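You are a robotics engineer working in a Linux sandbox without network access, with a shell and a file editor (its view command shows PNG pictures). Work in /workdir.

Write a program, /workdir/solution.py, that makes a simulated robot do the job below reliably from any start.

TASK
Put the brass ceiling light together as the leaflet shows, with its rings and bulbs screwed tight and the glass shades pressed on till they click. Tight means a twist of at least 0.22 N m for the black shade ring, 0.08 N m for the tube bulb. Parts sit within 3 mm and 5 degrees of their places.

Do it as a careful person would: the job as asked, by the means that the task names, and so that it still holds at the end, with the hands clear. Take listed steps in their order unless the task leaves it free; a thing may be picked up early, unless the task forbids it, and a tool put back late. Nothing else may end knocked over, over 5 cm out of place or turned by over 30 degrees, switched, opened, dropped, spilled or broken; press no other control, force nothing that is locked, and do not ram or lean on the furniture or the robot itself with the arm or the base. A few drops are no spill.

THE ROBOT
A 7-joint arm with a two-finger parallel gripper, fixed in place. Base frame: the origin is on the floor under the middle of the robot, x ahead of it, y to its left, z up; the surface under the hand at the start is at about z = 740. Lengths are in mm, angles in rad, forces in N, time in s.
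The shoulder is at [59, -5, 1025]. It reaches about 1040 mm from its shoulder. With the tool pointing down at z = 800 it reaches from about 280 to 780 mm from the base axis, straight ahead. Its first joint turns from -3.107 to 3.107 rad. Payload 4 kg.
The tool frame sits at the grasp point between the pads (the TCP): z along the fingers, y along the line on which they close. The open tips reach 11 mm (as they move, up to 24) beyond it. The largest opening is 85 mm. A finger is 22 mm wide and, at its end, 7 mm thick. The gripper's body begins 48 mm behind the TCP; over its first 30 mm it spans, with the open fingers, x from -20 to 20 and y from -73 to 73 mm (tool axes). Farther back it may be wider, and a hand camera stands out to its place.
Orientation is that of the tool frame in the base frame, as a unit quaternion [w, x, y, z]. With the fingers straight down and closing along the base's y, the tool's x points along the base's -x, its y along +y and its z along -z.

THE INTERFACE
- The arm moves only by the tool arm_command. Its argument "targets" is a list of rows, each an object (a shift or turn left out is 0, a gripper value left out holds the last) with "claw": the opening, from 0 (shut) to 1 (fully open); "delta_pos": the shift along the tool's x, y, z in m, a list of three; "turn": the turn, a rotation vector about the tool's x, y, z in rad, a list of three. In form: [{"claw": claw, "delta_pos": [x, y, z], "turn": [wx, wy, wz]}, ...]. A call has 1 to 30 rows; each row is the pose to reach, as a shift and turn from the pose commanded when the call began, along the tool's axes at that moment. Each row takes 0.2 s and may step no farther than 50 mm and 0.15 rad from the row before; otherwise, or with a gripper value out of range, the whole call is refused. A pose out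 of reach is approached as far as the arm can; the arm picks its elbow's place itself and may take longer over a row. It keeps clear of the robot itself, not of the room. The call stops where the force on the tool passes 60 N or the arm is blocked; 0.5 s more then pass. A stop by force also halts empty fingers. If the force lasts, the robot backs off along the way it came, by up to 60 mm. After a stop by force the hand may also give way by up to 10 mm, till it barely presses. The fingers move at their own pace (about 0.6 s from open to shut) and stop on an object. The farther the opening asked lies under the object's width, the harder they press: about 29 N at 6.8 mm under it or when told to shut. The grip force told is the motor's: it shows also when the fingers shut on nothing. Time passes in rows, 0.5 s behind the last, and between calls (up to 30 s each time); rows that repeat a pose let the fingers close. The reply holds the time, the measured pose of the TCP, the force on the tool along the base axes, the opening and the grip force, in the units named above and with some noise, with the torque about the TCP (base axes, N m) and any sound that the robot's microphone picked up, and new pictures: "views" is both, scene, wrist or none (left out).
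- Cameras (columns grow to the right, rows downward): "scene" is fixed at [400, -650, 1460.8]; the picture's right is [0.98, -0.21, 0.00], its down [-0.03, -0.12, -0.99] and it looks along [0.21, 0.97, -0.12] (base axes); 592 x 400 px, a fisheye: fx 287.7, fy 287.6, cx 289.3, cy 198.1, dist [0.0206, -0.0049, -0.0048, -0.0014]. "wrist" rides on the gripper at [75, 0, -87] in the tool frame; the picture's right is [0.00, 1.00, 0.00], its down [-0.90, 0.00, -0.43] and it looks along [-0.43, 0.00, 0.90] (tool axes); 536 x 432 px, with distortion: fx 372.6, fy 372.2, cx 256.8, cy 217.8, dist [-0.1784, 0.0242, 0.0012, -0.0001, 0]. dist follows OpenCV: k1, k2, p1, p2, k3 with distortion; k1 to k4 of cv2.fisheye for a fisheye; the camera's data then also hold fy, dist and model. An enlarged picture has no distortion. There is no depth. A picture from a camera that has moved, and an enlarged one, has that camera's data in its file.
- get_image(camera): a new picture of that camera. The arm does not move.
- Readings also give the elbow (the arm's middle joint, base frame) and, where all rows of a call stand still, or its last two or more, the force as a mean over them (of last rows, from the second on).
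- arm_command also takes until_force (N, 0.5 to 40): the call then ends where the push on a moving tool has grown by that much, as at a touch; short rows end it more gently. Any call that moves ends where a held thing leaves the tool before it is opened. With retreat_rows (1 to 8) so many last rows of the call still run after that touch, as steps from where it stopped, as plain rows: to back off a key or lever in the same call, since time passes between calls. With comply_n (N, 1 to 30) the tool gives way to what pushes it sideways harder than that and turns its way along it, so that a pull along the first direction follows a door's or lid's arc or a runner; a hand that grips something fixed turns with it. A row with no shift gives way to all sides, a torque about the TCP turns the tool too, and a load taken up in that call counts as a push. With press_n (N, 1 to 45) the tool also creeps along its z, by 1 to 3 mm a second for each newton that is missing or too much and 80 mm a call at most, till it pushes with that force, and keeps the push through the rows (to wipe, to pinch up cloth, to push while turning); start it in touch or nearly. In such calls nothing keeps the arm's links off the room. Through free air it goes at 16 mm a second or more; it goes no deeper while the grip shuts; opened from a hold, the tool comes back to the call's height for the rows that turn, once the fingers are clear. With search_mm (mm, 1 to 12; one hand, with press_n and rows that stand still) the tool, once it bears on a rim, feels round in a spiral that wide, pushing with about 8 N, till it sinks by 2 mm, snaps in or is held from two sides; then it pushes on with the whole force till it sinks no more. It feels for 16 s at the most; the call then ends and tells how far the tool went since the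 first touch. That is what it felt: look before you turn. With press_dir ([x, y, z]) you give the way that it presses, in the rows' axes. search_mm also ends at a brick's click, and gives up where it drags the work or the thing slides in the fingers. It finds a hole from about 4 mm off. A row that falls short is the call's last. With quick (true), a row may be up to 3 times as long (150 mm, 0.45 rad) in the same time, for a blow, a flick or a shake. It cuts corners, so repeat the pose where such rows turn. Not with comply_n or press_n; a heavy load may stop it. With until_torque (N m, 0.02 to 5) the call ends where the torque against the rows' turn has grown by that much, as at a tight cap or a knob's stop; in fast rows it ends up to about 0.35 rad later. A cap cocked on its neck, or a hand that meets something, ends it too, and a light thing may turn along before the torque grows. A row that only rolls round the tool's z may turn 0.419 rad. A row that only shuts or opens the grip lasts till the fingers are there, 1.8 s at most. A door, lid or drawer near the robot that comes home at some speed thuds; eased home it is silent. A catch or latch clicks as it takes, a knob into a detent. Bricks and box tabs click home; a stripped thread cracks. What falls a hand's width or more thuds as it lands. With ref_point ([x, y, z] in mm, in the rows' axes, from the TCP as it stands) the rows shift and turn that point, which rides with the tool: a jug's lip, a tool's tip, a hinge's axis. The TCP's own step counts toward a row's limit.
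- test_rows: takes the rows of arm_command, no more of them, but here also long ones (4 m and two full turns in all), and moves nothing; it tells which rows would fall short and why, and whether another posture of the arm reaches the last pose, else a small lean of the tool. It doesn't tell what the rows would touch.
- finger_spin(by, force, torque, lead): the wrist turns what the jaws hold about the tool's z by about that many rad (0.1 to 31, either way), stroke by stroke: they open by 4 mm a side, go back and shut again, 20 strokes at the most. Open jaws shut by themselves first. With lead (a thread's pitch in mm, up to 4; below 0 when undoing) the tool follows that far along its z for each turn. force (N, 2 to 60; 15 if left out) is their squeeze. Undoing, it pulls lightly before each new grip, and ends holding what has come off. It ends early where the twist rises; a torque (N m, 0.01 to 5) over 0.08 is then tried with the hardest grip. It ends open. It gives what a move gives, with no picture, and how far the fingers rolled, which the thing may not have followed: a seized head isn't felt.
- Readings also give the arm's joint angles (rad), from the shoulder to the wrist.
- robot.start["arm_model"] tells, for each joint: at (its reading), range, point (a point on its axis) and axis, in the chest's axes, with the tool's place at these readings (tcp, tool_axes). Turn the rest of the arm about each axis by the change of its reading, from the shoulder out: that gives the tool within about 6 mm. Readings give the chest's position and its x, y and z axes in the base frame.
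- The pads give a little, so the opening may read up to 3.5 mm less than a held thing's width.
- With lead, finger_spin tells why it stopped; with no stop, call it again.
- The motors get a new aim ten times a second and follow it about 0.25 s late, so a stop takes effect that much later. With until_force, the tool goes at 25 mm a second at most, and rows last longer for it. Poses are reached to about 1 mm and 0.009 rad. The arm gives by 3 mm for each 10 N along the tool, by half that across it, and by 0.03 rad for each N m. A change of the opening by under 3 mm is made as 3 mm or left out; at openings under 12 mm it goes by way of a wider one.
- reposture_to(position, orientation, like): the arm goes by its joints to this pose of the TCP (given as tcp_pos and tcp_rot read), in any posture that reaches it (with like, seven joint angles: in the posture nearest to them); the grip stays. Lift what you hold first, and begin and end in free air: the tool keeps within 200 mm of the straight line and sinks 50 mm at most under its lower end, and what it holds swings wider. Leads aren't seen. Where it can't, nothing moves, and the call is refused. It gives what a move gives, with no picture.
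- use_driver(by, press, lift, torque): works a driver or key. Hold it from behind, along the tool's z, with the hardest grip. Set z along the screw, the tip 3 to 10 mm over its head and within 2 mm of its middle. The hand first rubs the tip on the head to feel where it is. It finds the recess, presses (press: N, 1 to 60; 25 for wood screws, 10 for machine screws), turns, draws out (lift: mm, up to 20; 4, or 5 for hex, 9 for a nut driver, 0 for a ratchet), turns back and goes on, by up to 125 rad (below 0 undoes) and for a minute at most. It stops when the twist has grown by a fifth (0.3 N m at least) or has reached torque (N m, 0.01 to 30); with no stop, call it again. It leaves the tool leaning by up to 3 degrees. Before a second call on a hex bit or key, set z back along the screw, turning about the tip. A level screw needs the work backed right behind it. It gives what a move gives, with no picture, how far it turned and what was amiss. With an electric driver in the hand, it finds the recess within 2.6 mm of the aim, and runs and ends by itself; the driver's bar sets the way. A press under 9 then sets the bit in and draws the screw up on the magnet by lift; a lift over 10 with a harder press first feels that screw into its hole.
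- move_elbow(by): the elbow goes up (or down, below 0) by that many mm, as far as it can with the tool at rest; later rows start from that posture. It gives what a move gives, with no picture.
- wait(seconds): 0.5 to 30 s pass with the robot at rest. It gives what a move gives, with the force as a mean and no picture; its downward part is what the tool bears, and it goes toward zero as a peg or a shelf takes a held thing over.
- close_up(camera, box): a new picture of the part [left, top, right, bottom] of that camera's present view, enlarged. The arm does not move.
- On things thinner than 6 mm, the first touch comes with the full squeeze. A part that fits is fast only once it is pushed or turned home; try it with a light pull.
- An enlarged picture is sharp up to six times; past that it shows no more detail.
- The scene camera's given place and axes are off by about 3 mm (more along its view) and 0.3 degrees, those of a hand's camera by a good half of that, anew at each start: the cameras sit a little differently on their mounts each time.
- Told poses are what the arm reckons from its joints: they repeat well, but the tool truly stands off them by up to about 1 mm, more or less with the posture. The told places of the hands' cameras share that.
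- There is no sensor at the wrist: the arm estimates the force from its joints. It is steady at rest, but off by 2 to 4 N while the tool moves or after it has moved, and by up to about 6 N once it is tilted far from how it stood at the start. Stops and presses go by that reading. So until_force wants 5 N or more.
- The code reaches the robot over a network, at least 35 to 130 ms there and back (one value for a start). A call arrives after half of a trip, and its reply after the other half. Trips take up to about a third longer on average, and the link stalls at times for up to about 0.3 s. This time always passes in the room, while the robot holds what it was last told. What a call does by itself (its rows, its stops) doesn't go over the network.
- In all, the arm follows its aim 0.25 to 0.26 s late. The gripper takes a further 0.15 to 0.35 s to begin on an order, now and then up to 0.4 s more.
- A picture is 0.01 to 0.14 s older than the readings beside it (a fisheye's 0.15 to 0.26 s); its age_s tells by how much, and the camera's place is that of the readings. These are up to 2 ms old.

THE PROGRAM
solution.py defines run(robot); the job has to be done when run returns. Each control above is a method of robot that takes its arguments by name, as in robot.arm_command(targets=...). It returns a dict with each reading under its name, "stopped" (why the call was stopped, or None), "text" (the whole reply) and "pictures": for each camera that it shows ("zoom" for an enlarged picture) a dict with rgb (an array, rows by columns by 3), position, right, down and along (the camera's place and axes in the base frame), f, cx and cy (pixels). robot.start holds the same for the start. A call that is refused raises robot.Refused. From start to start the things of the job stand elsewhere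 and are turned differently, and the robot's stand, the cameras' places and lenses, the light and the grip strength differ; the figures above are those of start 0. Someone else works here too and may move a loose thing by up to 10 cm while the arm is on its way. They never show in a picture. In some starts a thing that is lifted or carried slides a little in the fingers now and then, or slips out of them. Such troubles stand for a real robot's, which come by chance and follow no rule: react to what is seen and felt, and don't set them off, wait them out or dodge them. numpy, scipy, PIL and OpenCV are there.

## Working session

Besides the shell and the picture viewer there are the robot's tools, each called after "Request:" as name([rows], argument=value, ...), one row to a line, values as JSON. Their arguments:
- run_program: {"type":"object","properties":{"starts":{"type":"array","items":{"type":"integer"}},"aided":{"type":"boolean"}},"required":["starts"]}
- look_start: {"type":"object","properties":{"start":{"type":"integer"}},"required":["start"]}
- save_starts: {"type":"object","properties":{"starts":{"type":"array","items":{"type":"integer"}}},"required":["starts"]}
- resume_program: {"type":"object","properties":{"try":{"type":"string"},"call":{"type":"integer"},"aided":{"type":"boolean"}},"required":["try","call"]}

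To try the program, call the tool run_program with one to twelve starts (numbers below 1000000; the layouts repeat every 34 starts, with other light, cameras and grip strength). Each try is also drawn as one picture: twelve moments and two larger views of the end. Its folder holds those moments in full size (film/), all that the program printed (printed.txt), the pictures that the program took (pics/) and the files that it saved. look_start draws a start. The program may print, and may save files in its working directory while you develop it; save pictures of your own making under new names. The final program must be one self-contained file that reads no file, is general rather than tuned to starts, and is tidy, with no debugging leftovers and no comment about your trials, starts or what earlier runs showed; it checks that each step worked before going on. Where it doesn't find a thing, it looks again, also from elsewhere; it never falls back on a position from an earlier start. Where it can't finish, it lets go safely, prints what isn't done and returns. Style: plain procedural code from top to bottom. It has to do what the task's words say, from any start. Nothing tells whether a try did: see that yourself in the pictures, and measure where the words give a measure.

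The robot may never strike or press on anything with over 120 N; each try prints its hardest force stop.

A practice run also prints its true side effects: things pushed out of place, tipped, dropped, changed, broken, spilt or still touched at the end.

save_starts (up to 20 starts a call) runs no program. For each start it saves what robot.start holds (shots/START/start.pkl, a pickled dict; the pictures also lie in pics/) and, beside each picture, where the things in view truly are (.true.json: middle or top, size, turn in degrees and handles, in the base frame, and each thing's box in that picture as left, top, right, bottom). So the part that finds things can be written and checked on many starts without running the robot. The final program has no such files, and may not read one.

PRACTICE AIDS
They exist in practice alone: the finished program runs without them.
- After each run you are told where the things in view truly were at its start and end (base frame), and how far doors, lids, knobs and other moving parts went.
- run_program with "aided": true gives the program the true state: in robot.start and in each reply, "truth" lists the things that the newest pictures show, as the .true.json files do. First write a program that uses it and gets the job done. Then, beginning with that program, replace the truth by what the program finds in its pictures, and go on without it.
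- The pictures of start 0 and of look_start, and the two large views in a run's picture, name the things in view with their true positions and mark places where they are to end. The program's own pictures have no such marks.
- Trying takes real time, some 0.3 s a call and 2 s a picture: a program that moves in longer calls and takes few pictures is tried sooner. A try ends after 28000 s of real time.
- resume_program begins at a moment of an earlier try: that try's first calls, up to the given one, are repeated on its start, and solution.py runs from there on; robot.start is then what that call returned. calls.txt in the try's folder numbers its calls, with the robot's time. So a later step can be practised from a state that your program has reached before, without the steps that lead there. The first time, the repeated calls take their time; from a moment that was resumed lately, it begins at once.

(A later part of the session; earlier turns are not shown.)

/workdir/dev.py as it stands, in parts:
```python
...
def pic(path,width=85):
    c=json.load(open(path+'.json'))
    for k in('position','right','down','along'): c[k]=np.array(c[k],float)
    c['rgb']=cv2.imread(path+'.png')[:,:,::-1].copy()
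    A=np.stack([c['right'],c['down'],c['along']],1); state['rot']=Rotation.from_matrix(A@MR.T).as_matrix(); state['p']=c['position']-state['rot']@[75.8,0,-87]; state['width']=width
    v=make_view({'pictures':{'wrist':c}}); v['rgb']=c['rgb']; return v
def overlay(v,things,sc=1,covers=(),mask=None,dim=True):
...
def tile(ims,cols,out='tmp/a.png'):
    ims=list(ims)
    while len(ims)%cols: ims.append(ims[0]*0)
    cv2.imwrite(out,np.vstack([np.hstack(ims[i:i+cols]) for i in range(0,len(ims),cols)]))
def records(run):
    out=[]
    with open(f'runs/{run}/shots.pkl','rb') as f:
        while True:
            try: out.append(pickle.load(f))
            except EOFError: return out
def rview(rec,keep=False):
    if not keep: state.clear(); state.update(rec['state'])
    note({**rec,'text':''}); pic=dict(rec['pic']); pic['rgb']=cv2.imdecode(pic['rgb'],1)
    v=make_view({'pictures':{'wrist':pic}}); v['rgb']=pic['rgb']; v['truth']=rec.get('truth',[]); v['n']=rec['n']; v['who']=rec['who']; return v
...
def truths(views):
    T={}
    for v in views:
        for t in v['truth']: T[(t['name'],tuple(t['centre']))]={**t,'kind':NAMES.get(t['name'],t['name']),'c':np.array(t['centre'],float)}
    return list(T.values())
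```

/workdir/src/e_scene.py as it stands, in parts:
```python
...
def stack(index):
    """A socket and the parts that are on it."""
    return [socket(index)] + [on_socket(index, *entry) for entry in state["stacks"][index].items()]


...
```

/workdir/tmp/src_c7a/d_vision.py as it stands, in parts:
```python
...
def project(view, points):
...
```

Request:
run_program(starts=[0,1,2,3,4,5,6,7,8,9,10,12], aided=true)

```text
start 0: the program ran to its end; ended at 254 s after 113 calls; force stops 0; side effects: none; picture: runs/032_start0/film.png
truly, at the start (base frame, mm): brass light bar middle [605.0, -97.0, 779.0], turned 57.0 degrees; brass shade gallery middle [524.0, -335.0, 747.0], turned -99.0 degrees; brass shade gallery middle [428.0, -126.0, 747.0], turned 96.0 degrees; brass shade gallery middle [584.0, 303.0, 747.0], turned 107.0 degrees; black shade ring middle [422.0, -16.0, 746.0], turned -119.0 degrees; tube bulb middle [502.0, 113.0, 752.0], turned -13.0 degrees; green glass shade middle [433.0, 220.0, 769.0], turned -131.0 degrees; black shade ring middle [396.0, 92.0, 746.0], turned -129.0 degrees; tube bulb middle [721.0, 117.0, 753.0], turned -52.0 degrees; green glass shade middle [379.0, -325.0, 769.0], turned -39.0 degrees; black shade ring middle [392.0, -207.0, 746.0], turned -127.0 degrees; tube bulb middle [783.0, 209.0, 752.0], turned 164.0 degrees; green glass shade middle [774.0, -364.0, 769.0], turned -45.0 degrees; bulb rack middle [610.0, 165.0, 753.0], turned -90.0 degrees
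truly, at the end (base frame, mm): brass light bar middle [605.0, -97.0, 779.0], turned 57.0 degrees; brass shade gallery middle [532.0, -91.0, 756.0], turned 37.0 degrees; brass shade gallery middle [590.0, -179.0, 772.0], turned 176.0 degrees; brass shade gallery middle [587.0, 89.0, 747.0], turned -9.0 degrees; black shade ring middle [422.0, -16.0, 746.0], turned -119.0 degrees; tube bulb middle [502.0, 113.0, 752.0], turned -13.0 degrees; green glass shade middle [433.0, 220.0, 769.0], turned -131.0 degrees; black shade ring middle [396.0, 92.0, 746.0], turned -129.0 degrees; tube bulb middle [721.0, 117.0, 753.0], turned -52.0 degrees; green glass shade middle [379.0, -325.0, 769.0], turned -39.0 degrees; black shade ring middle [392.0, -207.0, 746.0], turned -127.0 degrees; tube bulb middle [783.0, 209.0, 752.0], turned 164.0 degrees; green glass shade middle [774.0, -364.0, 769.0], turned -45.0 degrees; bulb rack middle [610.0, 165.0, 753.0], turned -90.0 degrees; ceiling light leaflet middle [901.0, -59.0, 873.0], turned -92.0 degrees
The ceiling light is put together.

start 1: the program ran to its end; ended at 230 s after 102 calls; force stops 0; side effects: none; picture: runs/032_start1/film.png
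truly, at the start (base frame, mm): brass light bar middle [563.0, 150.0, 779.0], turned -90.0 degrees; brass shade gallery middle [429.0, -85.0, 747.0], turned -136.0 degrees; brass shade gallery middle [436.0, 36.0, 747.0], turned 45.0 degrees; brass shade gallery middle [427.0, 413.0, 747.0], turned -107.0 degrees; black shade ring middle [420.0, 163.0, 746.0], turned -134.0 degrees; tube bulb middle [700.0, 164.0, 752.0], turned 113.0 degrees; green glass shade middle [602.0, 476.0, 769.0], turned -39.0 degrees; black shade ring middle [709.0, 42.0, 746.0], turned -59.0 degrees; tube bulb middle [463.0, 288.0, 752.0], turned -60.0 degrees; green glass shade middle [580.0, -178.0, 769.0], turned -14.0 degrees; black shade ring middle [686.0, -38.0, 746.0], turned -106.0 degrees; tube bulb middle [728.0, 359.0, 752.0], turned -116.0 degrees; green glass shade middle [775.0, -175.0, 769.0], turned -79.0 degrees; bulb rack middle [610.0, 365.0, 753.0], turned -90.0 degrees
truly, at the end (base frame, mm): 
The ceiling light is put together.

start 2: the program ran to its end; ended at 240 s after 106 calls; force stops 0; side effects: none; picture: runs/032_start2/film.png
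truly, at the start (base frame, mm): brass light bar middle [585.0, 70.0, 779.0], turned -90.0 degrees; brass shade gallery middle [405.0, -251.0, 747.0], turned -156.0 degrees; brass shade gallery middle [480.0, -153.0, 747.0], turned -135.0 degrees; brass shade gallery middle [493.0, 231.0, 747.0], turned 70.0 degrees; black shade ring middle [526.0, 412.0, 746.0], turned 15.0 degrees; tube bulb middle [392.0, 303.0, 752.0], turned 66.0 degrees; green glass shade middle [758.0, 372.0, 769.0], turned -17.0 degrees; black shade ring middle [485.0, 78.0, 746.0], turned -123.0 degrees; tube bulb middle [725.0, 209.0, 752.0], turned 171.0 degrees; green glass shade middle [705.0, -88.0, 769.0], turned 83.0 degrees; black shade ring middle [688.0, 74.0, 746.0], turned -80.0 degrees; tube bulb middle [404.0, 208.0, 752.0], turned 31.0 degrees; green glass shade middle [369.0, 64.0, 769.0], turned 21.0 degrees; ceiling light leaflet middle [899.0, 44.0, 873.0], turned -90.0 degrees; bulb rack middle [610.0, 315.0, 753.0], turned -90.0 degrees
truly, at the end (base frame, mm): brass light bar middle [585.0, 70.0, 779.0], turned -90.0 degrees; brass shade gallery middle [575.0, 2.0, 772.0], turned 92.0 degrees; brass shade gallery middle [507.0, -31.0, 747.0], turned -110.0 degrees; brass shade gallery middle [673.0, 257.0, 747.0], turned -153.0 degrees; black shade ring middle [526.0, 412.0, 746.0], turned 15.0 degrees; tube bulb middle [392.0, 303.0, 752.0], turned 66.0 degrees; green glass shade middle [758.0, 372.0, 769.0], turned -17.0 degrees; black shade ring middle [485.0, 78.0, 746.0], turned -123.0 degrees; tube bulb middle [725.0, 209.0, 752.0], turned 171.0 degrees; green glass shade middle [705.0, -88.0, 769.0], turned 83.0 degrees; black shade ring middle [688.0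, 74.0, 746.0], turned -80.0 degrees; tube bulb middle [404.0, 208.0, 752.0], turned 31.0 degrees; green glass shade middle [369.0, 64.0, 769.0], turned 21.0 degrees; bulb rack middle [610.0, 317.0, 753.0], turned -89.0 degrees; ceiling light leaflet middle [899.0, 44.0, 873.0], turned -90.0 degrees
The ceiling light is put together.

start 3: the program ran to its end; ended at 213 s after 94 calls; force stops 0; side effects: none; picture: runs/032_start3/film.png
truly, at the start (base frame, mm): brass light bar middle [635.0, 70.0, 779.0], turned -90.0 degrees; brass shade gallery middle [481.0, -65.0, 747.0], turned -35.0 degrees; brass shade gallery middle [745.0, 35.0, 747.0], turned -127.0 degrees; brass shade gallery middle [486.0, 378.0, 747.0], turned 147.0 degrees; black shade ring middle [465.0, 113.0, 746.0], turned 33.0 degrees; tube bulb middle [543.0, 182.0, 752.0], turned 80.0 degrees; green glass shade middle [648.0, 423.0, 769.0], turned -68.0 degrees; black shade ring middle [471.0, 231.0, 746.0], turned 122.0 degrees; tube bulb middle [767.0, 153.0, 752.0], turned -129.0 degrees; green glass shade middle [760.0, -81.0, 769.0], turned 140.0 degrees; black shade ring middle [506.0, 39.0, 746.0], turned -139.0 degrees; tube bulb middle [740.0, 246.0, 752.0], turned -5.0 degrees; green glass shade middle [725.0, -227.0, 769.0], turned 94.0 degrees
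truly, at the end (base frame, mm): brass light bar middle [635.0, 70.0, 779.0], turned -90.0 degrees; brass shade gallery middle [452.0, 18.0, 747.0], turned -34.0 degrees; brass shade gallery middle [746.0, 35.0, 747.0], turned -127.0 degrees; brass shade gallery middle [693.0, 27.0, 760.0], turned 85.0 degrees; black shade ring middle [465.0, 113.0, 746.0], turned 33.0 degrees; tube bulb middle [543.0, 182.0, 752.0], turned 80.0 degrees; green glass shade middle [648.0, 423.0, 769.0], turned -68.0 degrees; black shade ring middle [471.0, 231.0, 746.0], turned 122.0 degrees; tube bulb middle [767.0, 153.0, 752.0], turned -129.0 degrees; green glass shade middle [760.0, -81.0, 769.0], turned 140.0 degrees; black shade ring middle [506.0, 39.0, 746.0], turned -139.0 degrees; tube bulb middle [740.0, 246.0, 752.0], turned -5.0 degrees; green glass shade middle [725.0, -227.0, 769.0], turned 94.0 degrees; ceiling light leaflet middle [958.0, 41.0, 873.0], turned -96.0 degrees; bulb rack middle [660.0, 315.0, 753.0], turned -90.0 degrees
The ceiling light is put together.

start 4: the program ran to its end; ended at 176 s after 73 calls; force stops 0; side effects: none; picture: runs/032_start4/film.png
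truly, at the start (base frame, mm): brass light bar middle [419.0, 345.0, 779.0], turned -47.0 degrees; brass shade gallery middle [320.0, 116.0, 747.0], turned -65.0 degrees; brass shade gallery middle [491.0, 419.0, 747.0], turned 85.0 degrees; brass shade gallery middle [169.0, 365.0, 747.0], turned -174.0 degrees; black shade ring middle [191.0, 267.0, 746.0], turned 125.0 degrees; tube bulb middle [337.0, 311.0, 752.0], turned -72.0 degrees; green glass shade middle [277.0, 674.0, 769.0], turned -38.0 degrees; black shade ring middle [438.0, 122.0, 746.0], turned 179.0 degrees; tube bulb middle [272.0, 260.0, 752.0], turned 36.0 degrees; green glass shade middle [590.0, 91.0, 769.0], turned 17.0 degrees; black shade ring middle [391.0, 204.0, 746.0], turned 15.0 degrees; tube bulb middle [100.0, 461.0, 752.0], turned 152.0 degrees; green glass shade middle [681.0, 165.0, 769.0], turned -119.0 degrees; bulb rack middle [279.0, 513.0, 753.0], turned -45.0 degrees; ceiling light leaflet middle [628.0, 518.0, 873.0], turned -45.0 degrees
truly, at the end (base frame, mm): brass light bar middle [419.0, 345.0, 779.0], turned -47.0 degrees; brass shade gallery middle [320.0, 116.0, 747.0], turned -65.0 degrees; brass shade gallery middle [546.0, 357.0, 747.0], turned 84.0 degrees; brass shade gallery middle [169.0, 365.0, 747.0], turned -174.0 degrees; black shade ring middle [191.0, 267.0, 746.0], turned 125.0 degrees; tube bulb middle [337.0, 311.0, 752.0], turned -72.0 degrees; green glass shade middle [277.0, 674.0, 769.0], turned -38.0 degrees; black shade ring middle [438.0, 122.0, 746.0], turned 179.0 degrees; tube bulb middle [272.0, 260.0, 752.0], turned 36.0 degrees; green glass shade middle [590.0, 91.0, 769.0], turned 17.0 degrees; black shade ring middle [391.0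, 204.0, 746.0], turned 15.0 degrees; tube bulb middle [100.0, 461.0, 752.0], turned 152.0 degrees; green glass shade middle [681.0, 165.0, 769.0], turned -119.0 degrees; ceiling light leaflet middle [628.0, 518.0, 873.0], turned -45.0 degrees; bulb rack middle [279.0, 513.0, 753.0], turned -45.0 degrees
The ceiling light is put together.

start 5: the program ran to its end; ended at 256 s after 111 calls; force stops 0; side effects: none; picture: runs/032_start5/film.png
truly, at the start (base frame, mm): brass light bar middle [635.0, -30.0, 779.0], turned -90.0 degrees; brass shade gallery middle [495.0, -178.0, 747.0], turned -180.0 degrees; brass shade gallery middle [474.0, 173.0, 747.0], turned 60.0 degrees; brass shade gallery middle [519.0, -88.0, 747.0], turned 147.0 degrees; black shade ring middle [514.0, 254.0, 746.0], turned 106.0 degrees; tube bulb middle [722.0, 63.0, 752.0], turned 101.0 degrees; green glass shade middle [647.0, 324.0, 769.0], turned 145.0 degrees; black shade ring middle [507.0, 63.0, 746.0], turned -94.0 degrees; tube bulb middle [822.0, 306.0, 752.0], turned 96.0 degrees; green glass shade middle [729.0, -153.0, 769.0], turned 32.0 degrees; black shade ring middle [833.0, -282.0, 746.0], turned -130.0 degrees; tube bulb middle [746.0, 267.0, 752.0], turned 77.0 degrees; green glass shade middle [528.0, -301.0, 769.0], turned 170.0 degrees
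truly, at the end (base frame, mm): brass light bar middle [635.0, -30.0, 779.0], turned -90.0 degrees; brass shade gallery middle [725.0, -55.0, 747.0], turned -39.0 degrees; brass shade gallery middle [575.0, 103.0, 761.0], turned 44.0 degrees; brass shade gallery middle [568.0, -174.0, 760.0], turned 163.0 degrees; black shade ring middle [514.0, 254.0, 746.0], turned 106.0 degrees; tube bulb middle [722.0, 63.0, 752.0], turned 101.0 degrees; green glass shade middle [647.0, 324.0, 769.0], turned 145.0 degrees; black shade ring middle [507.0, 63.0, 746.0], turned -94.0 degrees; tube bulb middle [822.0, 306.0, 752.0], turned 96.0 degrees; green glass shade middle [729.0, -153.0, 769.0], turned 32.0 degrees; black shade ring middle [833.0, -282.0, 746.0], turned -130.0 degrees; tube bulb middle [746.0, 267.0, 752.0], turned 77.0 degrees; green glass shade middle [528.0, -301.0, 769.0], turned 170.0 degrees; ceiling light leaflet middle [904.0, 10.0, 873.0], turned -91.0 degrees; bulb rack middle [660.0, 215.0, 753.0], turned -90.0 degrees
The ceiling light is put together.

start 6: the program ran to its end; ended at 256 s after 113 calls; force stops 0; side effects: gallery was dropped, not set down; gallery was dropped, not set down; gallery was dropped, not set down; picture: runs/032_start6/film.png
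truly, at the start (base frame, mm): brass light bar middle [585.0, -30.0, 779.0], turned -90.0 degrees; brass shade gallery middle [454.0, -133.0, 747.0], turned 81.0 degrees; brass shade gallery middle [465.0, -35.0, 747.0], turned -91.0 degrees; brass shade gallery middle [452.0, 84.0, 747.0], turned 76.0 degrees; black shade ring middle [376.0, -76.0, 746.0], turned 141.0 degrees; tube bulb middle [490.0, 195.0, 752.0], turned -104.0 degrees; green glass shade middle [761.0, 300.0, 769.0], turned 74.0 degrees; black shade ring middle [436.0, -338.0, 746.0], turned -42.0 degrees; tube bulb middle [617.0, 355.0, 752.0], turned 86.0 degrees; green glass shade middle [647.0, -322.0, 769.0], turned 32.0 degrees; black shade ring middle [503.0, -243.0, 746.0], turned -4.0 degrees; tube bulb middle [406.0, 186.0, 752.0], turned -6.0 degrees; green glass shade middle [694.0, -174.0, 769.0], turned 153.0 degrees
truly, at the end (base frame, mm): brass light bar middle [585.0, -30.0, 779.0], turned -90.0 degrees; brass shade gallery middle [606.0, 42.0, 772.0], turned -117.0 degrees; brass shade gallery middle [655.0, -44.0, 747.0], turned 50.0 degrees; brass shade gallery middle [522.0, 146.0, 756.0], turned 41.0 degrees; black shade ring middle [376.0, -76.0, 746.0], turned 141.0 degrees; tube bulb middle [490.0, 195.0, 752.0], turned -104.0 degrees; green glass shade middle [761.0, 300.0, 769.0], turned 74.0 degrees; tube bulb middle [617.0, 355.0, 752.0], turned 86.0 degrees; green glass shade middle [647.0, -322.0, 769.0], turned 32.0 degrees; tube bulb middle [406.0, 186.0, 752.0], turned -6.0 degrees; green glass shade middle [694.0, -174.0, 769.0], turned 153.0 degrees; bulb rack middle [630.0, 233.0, 753.0], turned -79.0 degrees
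The ceiling light is put together.

start 7: the program ran to its end; ended at 231 s after 100 calls; force stops 0; side effects: none; picture: runs/032_start7/film.png
truly, at the start (base frame, mm): brass light bar middle [506.0, 251.0, 779.0], turned -45.0 degrees; brass shade gallery middle [677.0, -2.0, 747.0], turned -99.0 degrees; brass shade gallery middle [186.0, 336.0, 747.0], turned -112.0 degrees; brass shade gallery middle [407.0, 617.0, 747.0], turned -14.0 degrees; black shade ring middle [486.0, 448.0, 746.0], turned 38.0 degrees; tube bulb middle [423.0, 153.0, 752.0], turned 103.0 degrees; green glass shade middle [344.0, 280.0, 769.0], turned 23.0 degrees; black shade ring middle [675.0, 233.0, 746.0], turned -85.0 degrees; tube bulb middle [582.0, 340.0, 752.0], turned -76.0 degrees; green glass shade middle [471.0, -19.0, 769.0], turned -106.0 degrees; black shade ring middle [529.0, 75.0, 746.0], turned 6.0 degrees; tube bulb middle [362.0, 376.0, 752.0], turned 27.0 degrees; green glass shade middle [762.0, 96.0, 769.0], turned -65.0 degrees
truly, at the end (base frame, mm): 
The ceiling light is put together.

start 8: the program ran to its end; ended at 250 s after 111 calls; force stops 0; side effects: none; picture: runs/032_start8/film.png
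truly, at the start (base frame, mm): brass light bar middle [585.0, -30.0, 779.0], turned -90.0 degrees; brass shade gallery middle [689.0, -100.0, 747.0], turned 44.0 degrees; brass shade gallery middle [469.0, 68.0, 747.0], turned 159.0 degrees; brass shade gallery middle [584.0, 337.0, 747.0], turned 133.0 degrees; black shade ring middle [378.0, -53.0, 746.0], turned -165.0 degrees; tube bulb middle [420.0, 258.0, 752.0], turned -126.0 degrees; green glass shade middle [684.0, 127.0, 769.0], turned -126.0 degrees; black shade ring middle [505.0, -326.0, 746.0], turned -30.0 degrees; tube bulb middle [726.0, 226.0, 752.0], turned 36.0 degrees; green glass shade middle [378.0, -180.0, 769.0], turned -45.0 degrees; black shade ring middle [589.0, -342.0, 746.0], turned -29.0 degrees; tube bulb middle [459.0, -55.0, 752.0], turned -73.0 degrees; green glass shade middle [729.0, -322.0, 769.0], turned -124.0 degrees
truly, at the end (base frame, mm): brass light bar middle [585.0, -30.0, 779.0], turned -90.0 degrees; brass shade gallery middle [569.0, 159.0, 756.0], turned -147.0 degrees; brass shade gallery middle [599.0, -92.0, 772.0], turned -172.0 degrees; brass shade gallery middle [687.0, -4.0, 747.0], turned 61.0 degrees; black shade ring middle [378.0, -53.0, 746.0], turned -165.0 degrees; tube bulb middle [420.0, 258.0, 752.0], turned -126.0 degrees; green glass shade middle [685.0, 126.0, 769.0], turned -126.0 degrees; black shade ring middle [505.0, -326.0, 746.0], turned -30.0 degrees; tube bulb middle [726.0, 226.0, 752.0], turned 36.0 degrees; green glass shade middle [378.0, -180.0, 769.0], turned -45.0 degrees; black shade ring middle [589.0, -342.0, 746.0], turned -29.0 degrees; tube bulb middle [459.0, -55.0, 752.0], turned -73.0 degrees; green glass shade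 middle [729.0, -322.0, 769.0], turned -124.0 degrees; bulb rack middle [610.0, 216.0, 753.0], turned -91.0 degrees; ceiling light leaflet middle [873.0, 64.0, 873.0], turned -93.0 degrees
The ceiling light is put together.

start 9: the program ran to its end; ended at 242 s after 109 calls; force stops 0; side effects: none; picture: runs/032_start9/film.png
truly, at the start (base frame, mm): brass light bar middle [638.0, -90.0, 779.0], turned -95.0 degrees; brass shade gallery middle [732.0, -368.0, 747.0], turned 27.0 degrees; brass shade gallery middle [433.0, -263.0, 747.0], turned 66.0 degrees; brass shade gallery middle [528.0, 277.0, 747.0], turned 93.0 degrees; black shade ring middle [354.0, -119.0, 746.0], turned 171.0 degrees; tube bulb middle [579.0, 211.0, 752.0], turned 78.0 degrees; green glass shade middle [366.0, 188.0, 769.0], turned -120.0 degrees; black shade ring middle [513.0, -134.0, 746.0], turned 42.0 degrees; tube bulb middle [415.0, -61.0, 752.0], turned 78.0 degrees; green glass shade middle [426.0, -400.0, 769.0], turned 152.0 degrees; black shade ring middle [480.0, -58.0, 746.0], turned 112.0 degrees; tube bulb middle [718.0, 198.0, 752.0], turned 102.0 degrees; green glass shade middle [559.0, -336.0, 769.0], turned -109.0 degrees
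truly, at the end (base frame, mm): brass light bar middle [638.0, -90.0, 779.0], turned -95.0 degrees; brass shade gallery middle [507.0, -3.0, 755.0], turned -34.0 degrees; brass shade gallery middle [534.0, -49.0, 747.0], turned 2.0 degrees; black shade ring middle [354.0, -119.0, 746.0], turned 171.0 degrees; tube bulb middle [579.0, 211.0, 752.0], turned 78.0 degrees; green glass shade middle [366.0, 188.0, 769.0], turned -120.0 degrees; black shade ring middle [513.0, -134.0, 746.0], turned 42.0 degrees; tube bulb middle [415.0, -61.0, 752.0], turned 78.0 degrees; green glass shade middle [426.0, -400.0, 769.0], turned 152.0 degrees; black shade ring middle [480.0, -58.0, 746.0], turned 112.0 degrees; tube bulb middle [718.0, 198.0, 752.0], turned 102.0 degrees; green glass shade middle [559.0, -336.0, 769.0], turned -109.0 degrees; bulb rack middle [560.0, 165.0, 753.0], turned -90.0 degrees; ceiling light leaflet middle [852.0, -80.0, 873.0], turned -86.0 degrees
The ceiling light is put together.

start 10: the program ran to its end; ended at 206 s after 89 calls; force stops 0; side effects: none; picture: runs/032_start10/film.png
truly, at the start (base frame, mm): brass light bar middle [553.0, -55.0, 779.0], turned -101.0 degrees; brass shade gallery middle [563.0, -279.0, 747.0], turned 106.0 degrees; brass shade gallery middle [694.0, -218.0, 747.0], turned -141.0 degrees; brass shade gallery middle [412.0, 156.0, 747.0], turned 15.0 degrees; black shade ring middle [695.0, 33.0, 746.0], turned 14.0 degrees; tube bulb middle [405.0, -85.0, 752.0], turned 46.0 degrees; green glass shade middle [462.0, 246.0, 769.0], turned 85.0 degrees; black shade ring middle [681.0, -43.0, 746.0], turned 53.0 degrees; tube bulb middle [403.0, 21.0, 752.0], turned 57.0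 degrees; green glass shade middle [374.0, -249.0, 769.0], turned -55.0 degrees; black shade ring middle [383.0, -163.0, 746.0], turned 2.0 degrees; tube bulb middle [558.0, 259.0, 752.0], turned 103.0 degrees; green glass shade middle [495.0, -388.0, 769.0], turned 94.0 degrees; bulb rack middle [610.0, 165.0, 753.0], turned -90.0 degrees; ceiling light leaflet middle [884.0, -111.0, 873.0], turned -96.0 degrees
truly, at the end (base frame, mm): brass light bar middle [553.0, -55.0, 779.0], turned -101.0 degrees; brass shade gallery middle [627.0, -253.0, 747.0], turned 108.0 degrees; brass shade gallery middle [531.0, -118.0, 772.0], turned -109.0 degrees; brass shade gallery middle [412.0, 156.0, 747.0], turned 15.0 degrees; black shade ring middle [695.0, 33.0, 746.0], turned 14.0 degrees; tube bulb middle [405.0, -85.0, 752.0], turned 46.0 degrees; green glass shade middle [462.0, 246.0, 769.0], turned 85.0 degrees; black shade ring middle [681.0, -43.0, 746.0], turned 53.0 degrees; tube bulb middle [403.0, 21.0, 752.0], turned 57.0 degrees; green glass shade middle [374.0, -249.0, 769.0], turned -55.0 degrees; black shade ring middle [383.0, -163.0, 746.0], turned 2.0 degrees; tube bulb middle [558.0, 259.0, 752.0], turned 103.0 degrees; green glass shade middle [495.0, -388.0, 769.0], turned 94.0 degrees; bulb rack middle [610.0, 165.0, 753.0], turned -90.0 degrees; ceiling light leaflet middle [884.0, -111.0, 873.0], turned -96.0 degrees
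The ceiling light is put together.

start 12: the program ran to its end; ended at 264 s after 113 calls; force stops 0; side effects: none; picture: runs/032_start12/film.png
truly, at the start (base frame, mm): brass light bar middle [635.0, 70.0, 779.0], turned -90.0 degrees; brass shade gallery middle [564.0, -254.0, 747.0], turned 62.0 degrees; brass shade gallery middle [514.0, 86.0, 747.0], turned -30.0 degrees; brass shade gallery middle [729.0, 218.0, 747.0], turned 23.0 degrees; black shade ring middle [738.0, 72.0, 746.0], turned -44.0 degrees; tube bulb middle [717.0, 398.0, 752.0], turned -160.0 degrees; green glass shade middle [476.0, 368.0, 769.0], turned -119.0 degrees; black shade ring middle [719.0, -5.0, 746.0], turned -178.0 degrees; tube bulb middle [481.0, 202.0, 752.0], turned -42.0 degrees; green glass shade middle [746.0, -117.0, 769.0], turned -126.0 degrees; black shade ring middle [494.0, -9.0, 746.0], turned -88.0 degrees; tube bulb middle [427.0, 172.0, 752.0], turned -71.0 degrees; green glass shade middle [718.0, -230.0, 769.0], turned 71.0 degrees; ceiling light leaflet middle [951.0, -2.0, 873.0], turned -98.0 degrees
truly, at the end (base frame, mm): brass light bar middle [635.0, 70.0, 779.0], turned -90.0 degrees; brass shade gallery middle [553.0, 23.0, 747.0], turned 7.0 degrees; brass shade gallery middle [609.0, -5.0, 772.0], turned -9.0 degrees; brass shade gallery middle [673.0, 254.0, 760.0], turned -8.0 degrees; tube bulb middle [717.0, 398.0, 752.0], turned -160.0 degrees; green glass shade middle [476.0, 368.0, 769.0], turned -119.0 degrees; tube bulb middle [481.0, 202.0, 752.0], turned -42.0 degrees; black shade ring middle [494.0, -9.0, 746.0], turned -88.0 degrees; tube bulb middle [427.0, 172.0, 752.0], turned -71.0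 degrees; green glass shade middle [718.0, -230.0, 769.0], turned 71.0 degrees; bulb rack middle [660.0, 317.0, 753.0], turned -90.0 degrees; ceiling light leaflet middle [951.0, -2.0, 873.0], turned -98.0 degrees; cable grommet middle [685.0, 647.0, 747.0], turned -90.0 degrees
The ceiling light is put together.
```

```bash
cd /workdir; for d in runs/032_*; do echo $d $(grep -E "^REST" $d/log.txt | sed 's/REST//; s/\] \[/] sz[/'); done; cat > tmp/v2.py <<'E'
exec(open('dev.py').read())
ims=[]
for s in (0,1,2,3,4,5,6,7,8,9,10,12):
    R=records(f'032_start{s}')
    T=[t for t in truths([{'truth':r.get('truth',[])} for r in R[-14:]]) if t['kind']=='gallery' and t['c'][2]>749]
    for t in T:
        best=None
        for r in R[-14:]:
            v=rview(r); u,w=project(v,t['c']); d=np.linalg.norm(v['position']-t['c'])
            sc=np.hypot(u-257,w-150)+d
            if 40<u<500 and 40<w<300 and (best is None or sc<best[0]): best=(sc,v,u,w,d)
        if best:
            _,v,u,w,d=best; k=d/100
            im=cv2.resize(v['rgb'][:,:,::-1],None,fx=k,fy=k,interpolation=cv2.INTER_CUBIC)
            im=cv2.getRectSubPix(im,(340,340),(float(u*k),float(w*k))); cv2.putText(im,f"{s} z{t['c'][2]:.0f} n{v['n']}",(5,20),0,.6,(255,255,255),2); ims.append(im)
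tile(ims,5)
E
python3 tmp/v2.py
```

```text
runs/032_start0 [-35.64 63.55 16.05] sz[58.0, 58.0, 15.0] [-77.16 -33.32 32.05] sz[58.0, 58.0, 15.0] [144.9 116.75 7.05] sz[58.0, 58.0, 15.0]
runs/032_start1
runs/032_start10 [-180.46 -108.98 7.1 ] sz[58.0, 58.0, 15.0] [-66.05 10.81 32.1 ] sz[58.0, 58.0, 15.0] [180.52 179.46 7.1 ] sz[58.0, 58.0, 15.0]
runs/032_start12 [-47.24 82.1 7.28] sz[58.0, 58.0, 15.0] [-75.43 26.2 32.28] sz[58.0, 58.0, 15.0] [183.36 -38.67 20.28] sz[58.0, 58.0, 15.0]
runs/032_start2 [-66.87 10.76 32.03] sz[58.0, 58.0, 15.0] [-99.64 78.87 7.03] sz[58.0, 58.0, 15.0] [187.8 -88.09 7.03] sz[58.0, 58.0, 15.0]
runs/032_start3 [-52.28 184.03 7.24] sz[58.0, 58.0, 15.0] [ -36. -110.01 7.24] sz[58.0, 58.0, 15.0] [-43.87 -56.99 20.24] sz[58.0, 58.0, 15.0]
runs/032_start4 [-100.7 229.05 7.46] sz[58.0, 58.0, 15.0] [ -79.69 -100.67 7.46] sz[58.0, 58.0, 15.0] [184.18 168.7 7.46] sz[58.0, 58.0, 15.0]
runs/032_start5 [-25.28 -90.5 6.26] sz[58.0, 58.0, 15.0] [132.63 59.6 20.26] sz[58.0, 58.0, 15.0] [-144.38 66.42 19.26] sz[58.0, 58.0, 15.0]
runs/032_start6 [ 71.33 -18.97 31.96] sz[58.0, 58.0, 15.0] [-14.72 -67.88 6.96] sz[58.0, 58.0, 15.0] [175.42 64.91 15.96] sz[58.0, 58.0, 15.0]
runs/032_start7
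runs/032_start8 [187.9 17.55 15.48] sz[58.0, 58.0, 15.0] [-63.16 -11.92 31.48] sz[58.0, 58.0, 15.0] [ 24.66 -100.11 6.48] sz[58.0, 58.0, 15.0]
runs/032_start9 [ 73.28 139.84 14.97] sz[58.0, 58.0, 15.0] [ 29.83 108.91 6.97] sz[58.0, 58.0, 15.0] [-144.65 -98.23 6.97] sz[58.0, 58.0, 15.0]
```

View /workdir/tmp/a.png

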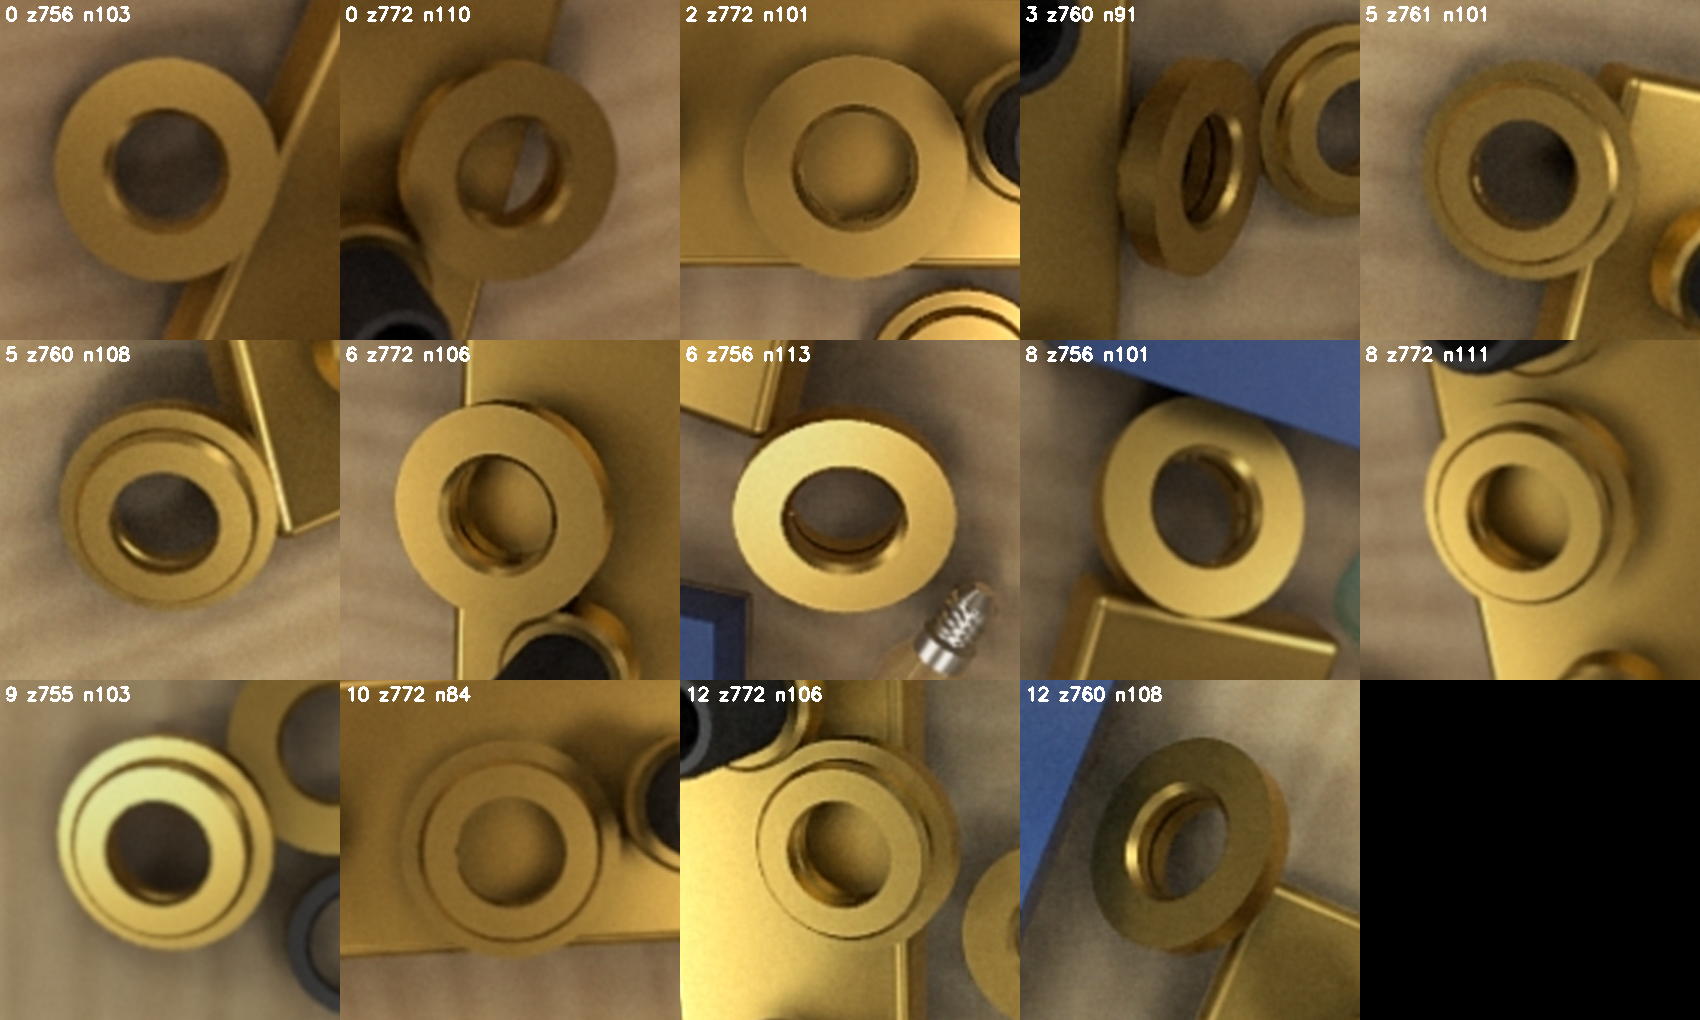

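```bash
cd /workdir; for s in 1 7; do grep -E "DROP|BAR" runs/032_start$s/log.txt; tail -12 runs/032_start$s/log.txt | cut -c1-170; done; cat > tmp/v2.py <<'E'
exec(open('dev.py').read())
ims=[]
for s in (1,7):
    R=records(f'032_start{s}')
    for r in R[-3:]:
        v=rview(r); ims.append(overlay(v,[sum([stack(i) for i in range(3)],[])],1,dim=False)); print(r['n'],r['who'],[(t['centre']) for t in v['truth'] if 'gall' in t['name']])
tile(ims,3)
E
python3 tmp/v2.py
```

```text
BAR {'c': array([562.36, 150.03, 740.16]), 'yaw': np.float64(1.5731296630169407)}
DROP 0 [-3.17 13.46 37.22]
DROP 1 [-23.56 -64.34   8.31]
DROP 2 [  4.11 -11.03  30.67]
  92 inspect/go/travel t=196 p=[511.7, -223.7, 1100.8] F=[1.4, 0.1, -1.6] w=85.1 R   
  93 assemble/survey/inspect/look t=197 p=[511.8, -223.6, 1100.9] F=[1.4, 0.3, -1.8] w=85.1  {'views': 'wrist'}  ['mean force: [1.49, 0.22, -1.76]']
  94 inspect/go/travel t=200 p=[716.4, -179.5, 1100.5] F=[1.6, 0.3, -1.7] w=85.1 R   
  95 assemble/survey/inspect/look t=200 p=[716.2, -179.7, 1101.3] F=[1.9, 0.3, -1.7] w=85.1  {'views': 'wrist'}  ['mean force: [1.8, 0.36, -1.62]']
  96 inspect/go/travel t=203 p=[713.2, 190.1, 1101.1] F=[0.7, 0.6, -1.4] w=85.1 R   
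  97 assemble/survey/inspect/look t=204 p=[713.4, 189.7, 1101.2] F=[0.8, 0.5, -1.4] w=85.1  {'views': 'wrist'}  ['mean force: [0.76, 0.49, -1.41]']
  98 inspect/go/travel t=206 p=[532.1, 512.7, 1101.3] F=[1.4, -1.5, -1.0] w=85.1 R   
  99 assemble/survey/inspect/look t=207 p=[532.4, 512.3, 1101.4] F=[1.5, -1.5, -1.0] w=85.1  {'views': 'wrist'}  ['mean force: [1.5, -1.59, -1.02]']
 100 inspect/go/travel t=228 p=[534.5, 142.1, 1058.2] F=[0.9, 1.0, 0.4] w=85.1 R   
 101 assemble/inspect/look t=229 p=[534.5, 142.2, 1058.2] F=[0.6, 1.1, 0.3] w=85.1  {'views': 'wrist'}  ['mean force: [0.65, 1.08, 0.15]']
 102 _run_code/assemble t=230 p=[534.5, 142.2, 1058.2] F=[0.8, 1.0, 0.2] w=85.1  {'views': 'both'}  ['mean force: [0.69, 1.09, 0.18]']
cpu 47.698791748000005
BAR {'c': array([504.75, 252.41, 740.9 ]), 'yaw': np.float64(2.3591545510315943)}
DROP 0 [-52.26 -36.88  14.2 ]
DROP 1 [-2.81 12.26 32.79]
DROP 2 [15.61 -0.16 31.21]
  90 inspect/go/travel t=196 p=[545.7, -118.0, 1101.8] F=[-1.8, -1.2, 0.4] w=84.6 R   
  91 assemble/survey/inspect/look t=197 p=[545.9, -117.6, 1101.8] F=[-1.7, -1.3, 0.1] w=84.6  {'views': 'wrist'}  ['mean force: [-1.79, -1.2, 0.15]']
  92 inspect/go/travel t=200 p=[737.7, -32.6, 1101.1] F=[-1.9, -1.0, -0.3] w=84.6 R   
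  93 assemble/survey/inspect/look t=201 p=[737.5, -32.9, 1101.6] F=[-2.1, -1.0, 0.1] w=84.6  {'views': 'wrist'}  ['mean force: [-2.01, -0.91, 0.04]']
  94 inspect/go/travel t=203 p=[661.4, 328.5, 1102.1] F=[-1.8, -0.7, -0.4] w=84.6 R   
  95 assemble/survey/inspect/look t=204 p=[661.5, 328.4, 1101.8] F=[-2.0, -0.3, -0.4] w=84.6  {'views': 'wrist'}  ['mean force: [-1.91, -0.51, -0.64]']
  96 inspect/go/travel t=206 p=[419.1, 608.1, 1101.7] F=[-1.4, -2.6, -0.4] w=84.6 R   
  97 assemble/survey/inspect/look t=207 p=[419.1, 608.1, 1101.7] F=[-1.6, -2.5, -0.3] w=84.6  {'views': 'wrist'}  ['mean force: [-1.55, -2.31, -0.3]']
  98 inspect/go/travel t=229 p=[479.7, 238.1, 1058.3] F=[-0.6, -2.1, -1.4] w=84.6 R   
  99 assemble/inspect/look t=230 p=[479.8, 238.1, 1058.7] F=[0.0, -1.3, -0.7] w=84.6  {'views': 'wrist'}  ['mean force: [-0.1, -1.59, -0.76]']
 100 _run_code/assemble t=231 p=[479.8, 238.1, 1058.6] F=[-0.1, -1.5, -0.7] w=84.6  {'views': 'both'}  ['mean force: [-0.08, -1.56, -0.77]']
cpu 48.294155284
99 assemble/survey/inspect/look []
101 assemble/inspect/look []
102 _run_code/assemble []
97 assemble/survey/inspect/look []
99 assemble/inspect/look []
100 _run_code/assemble []
```

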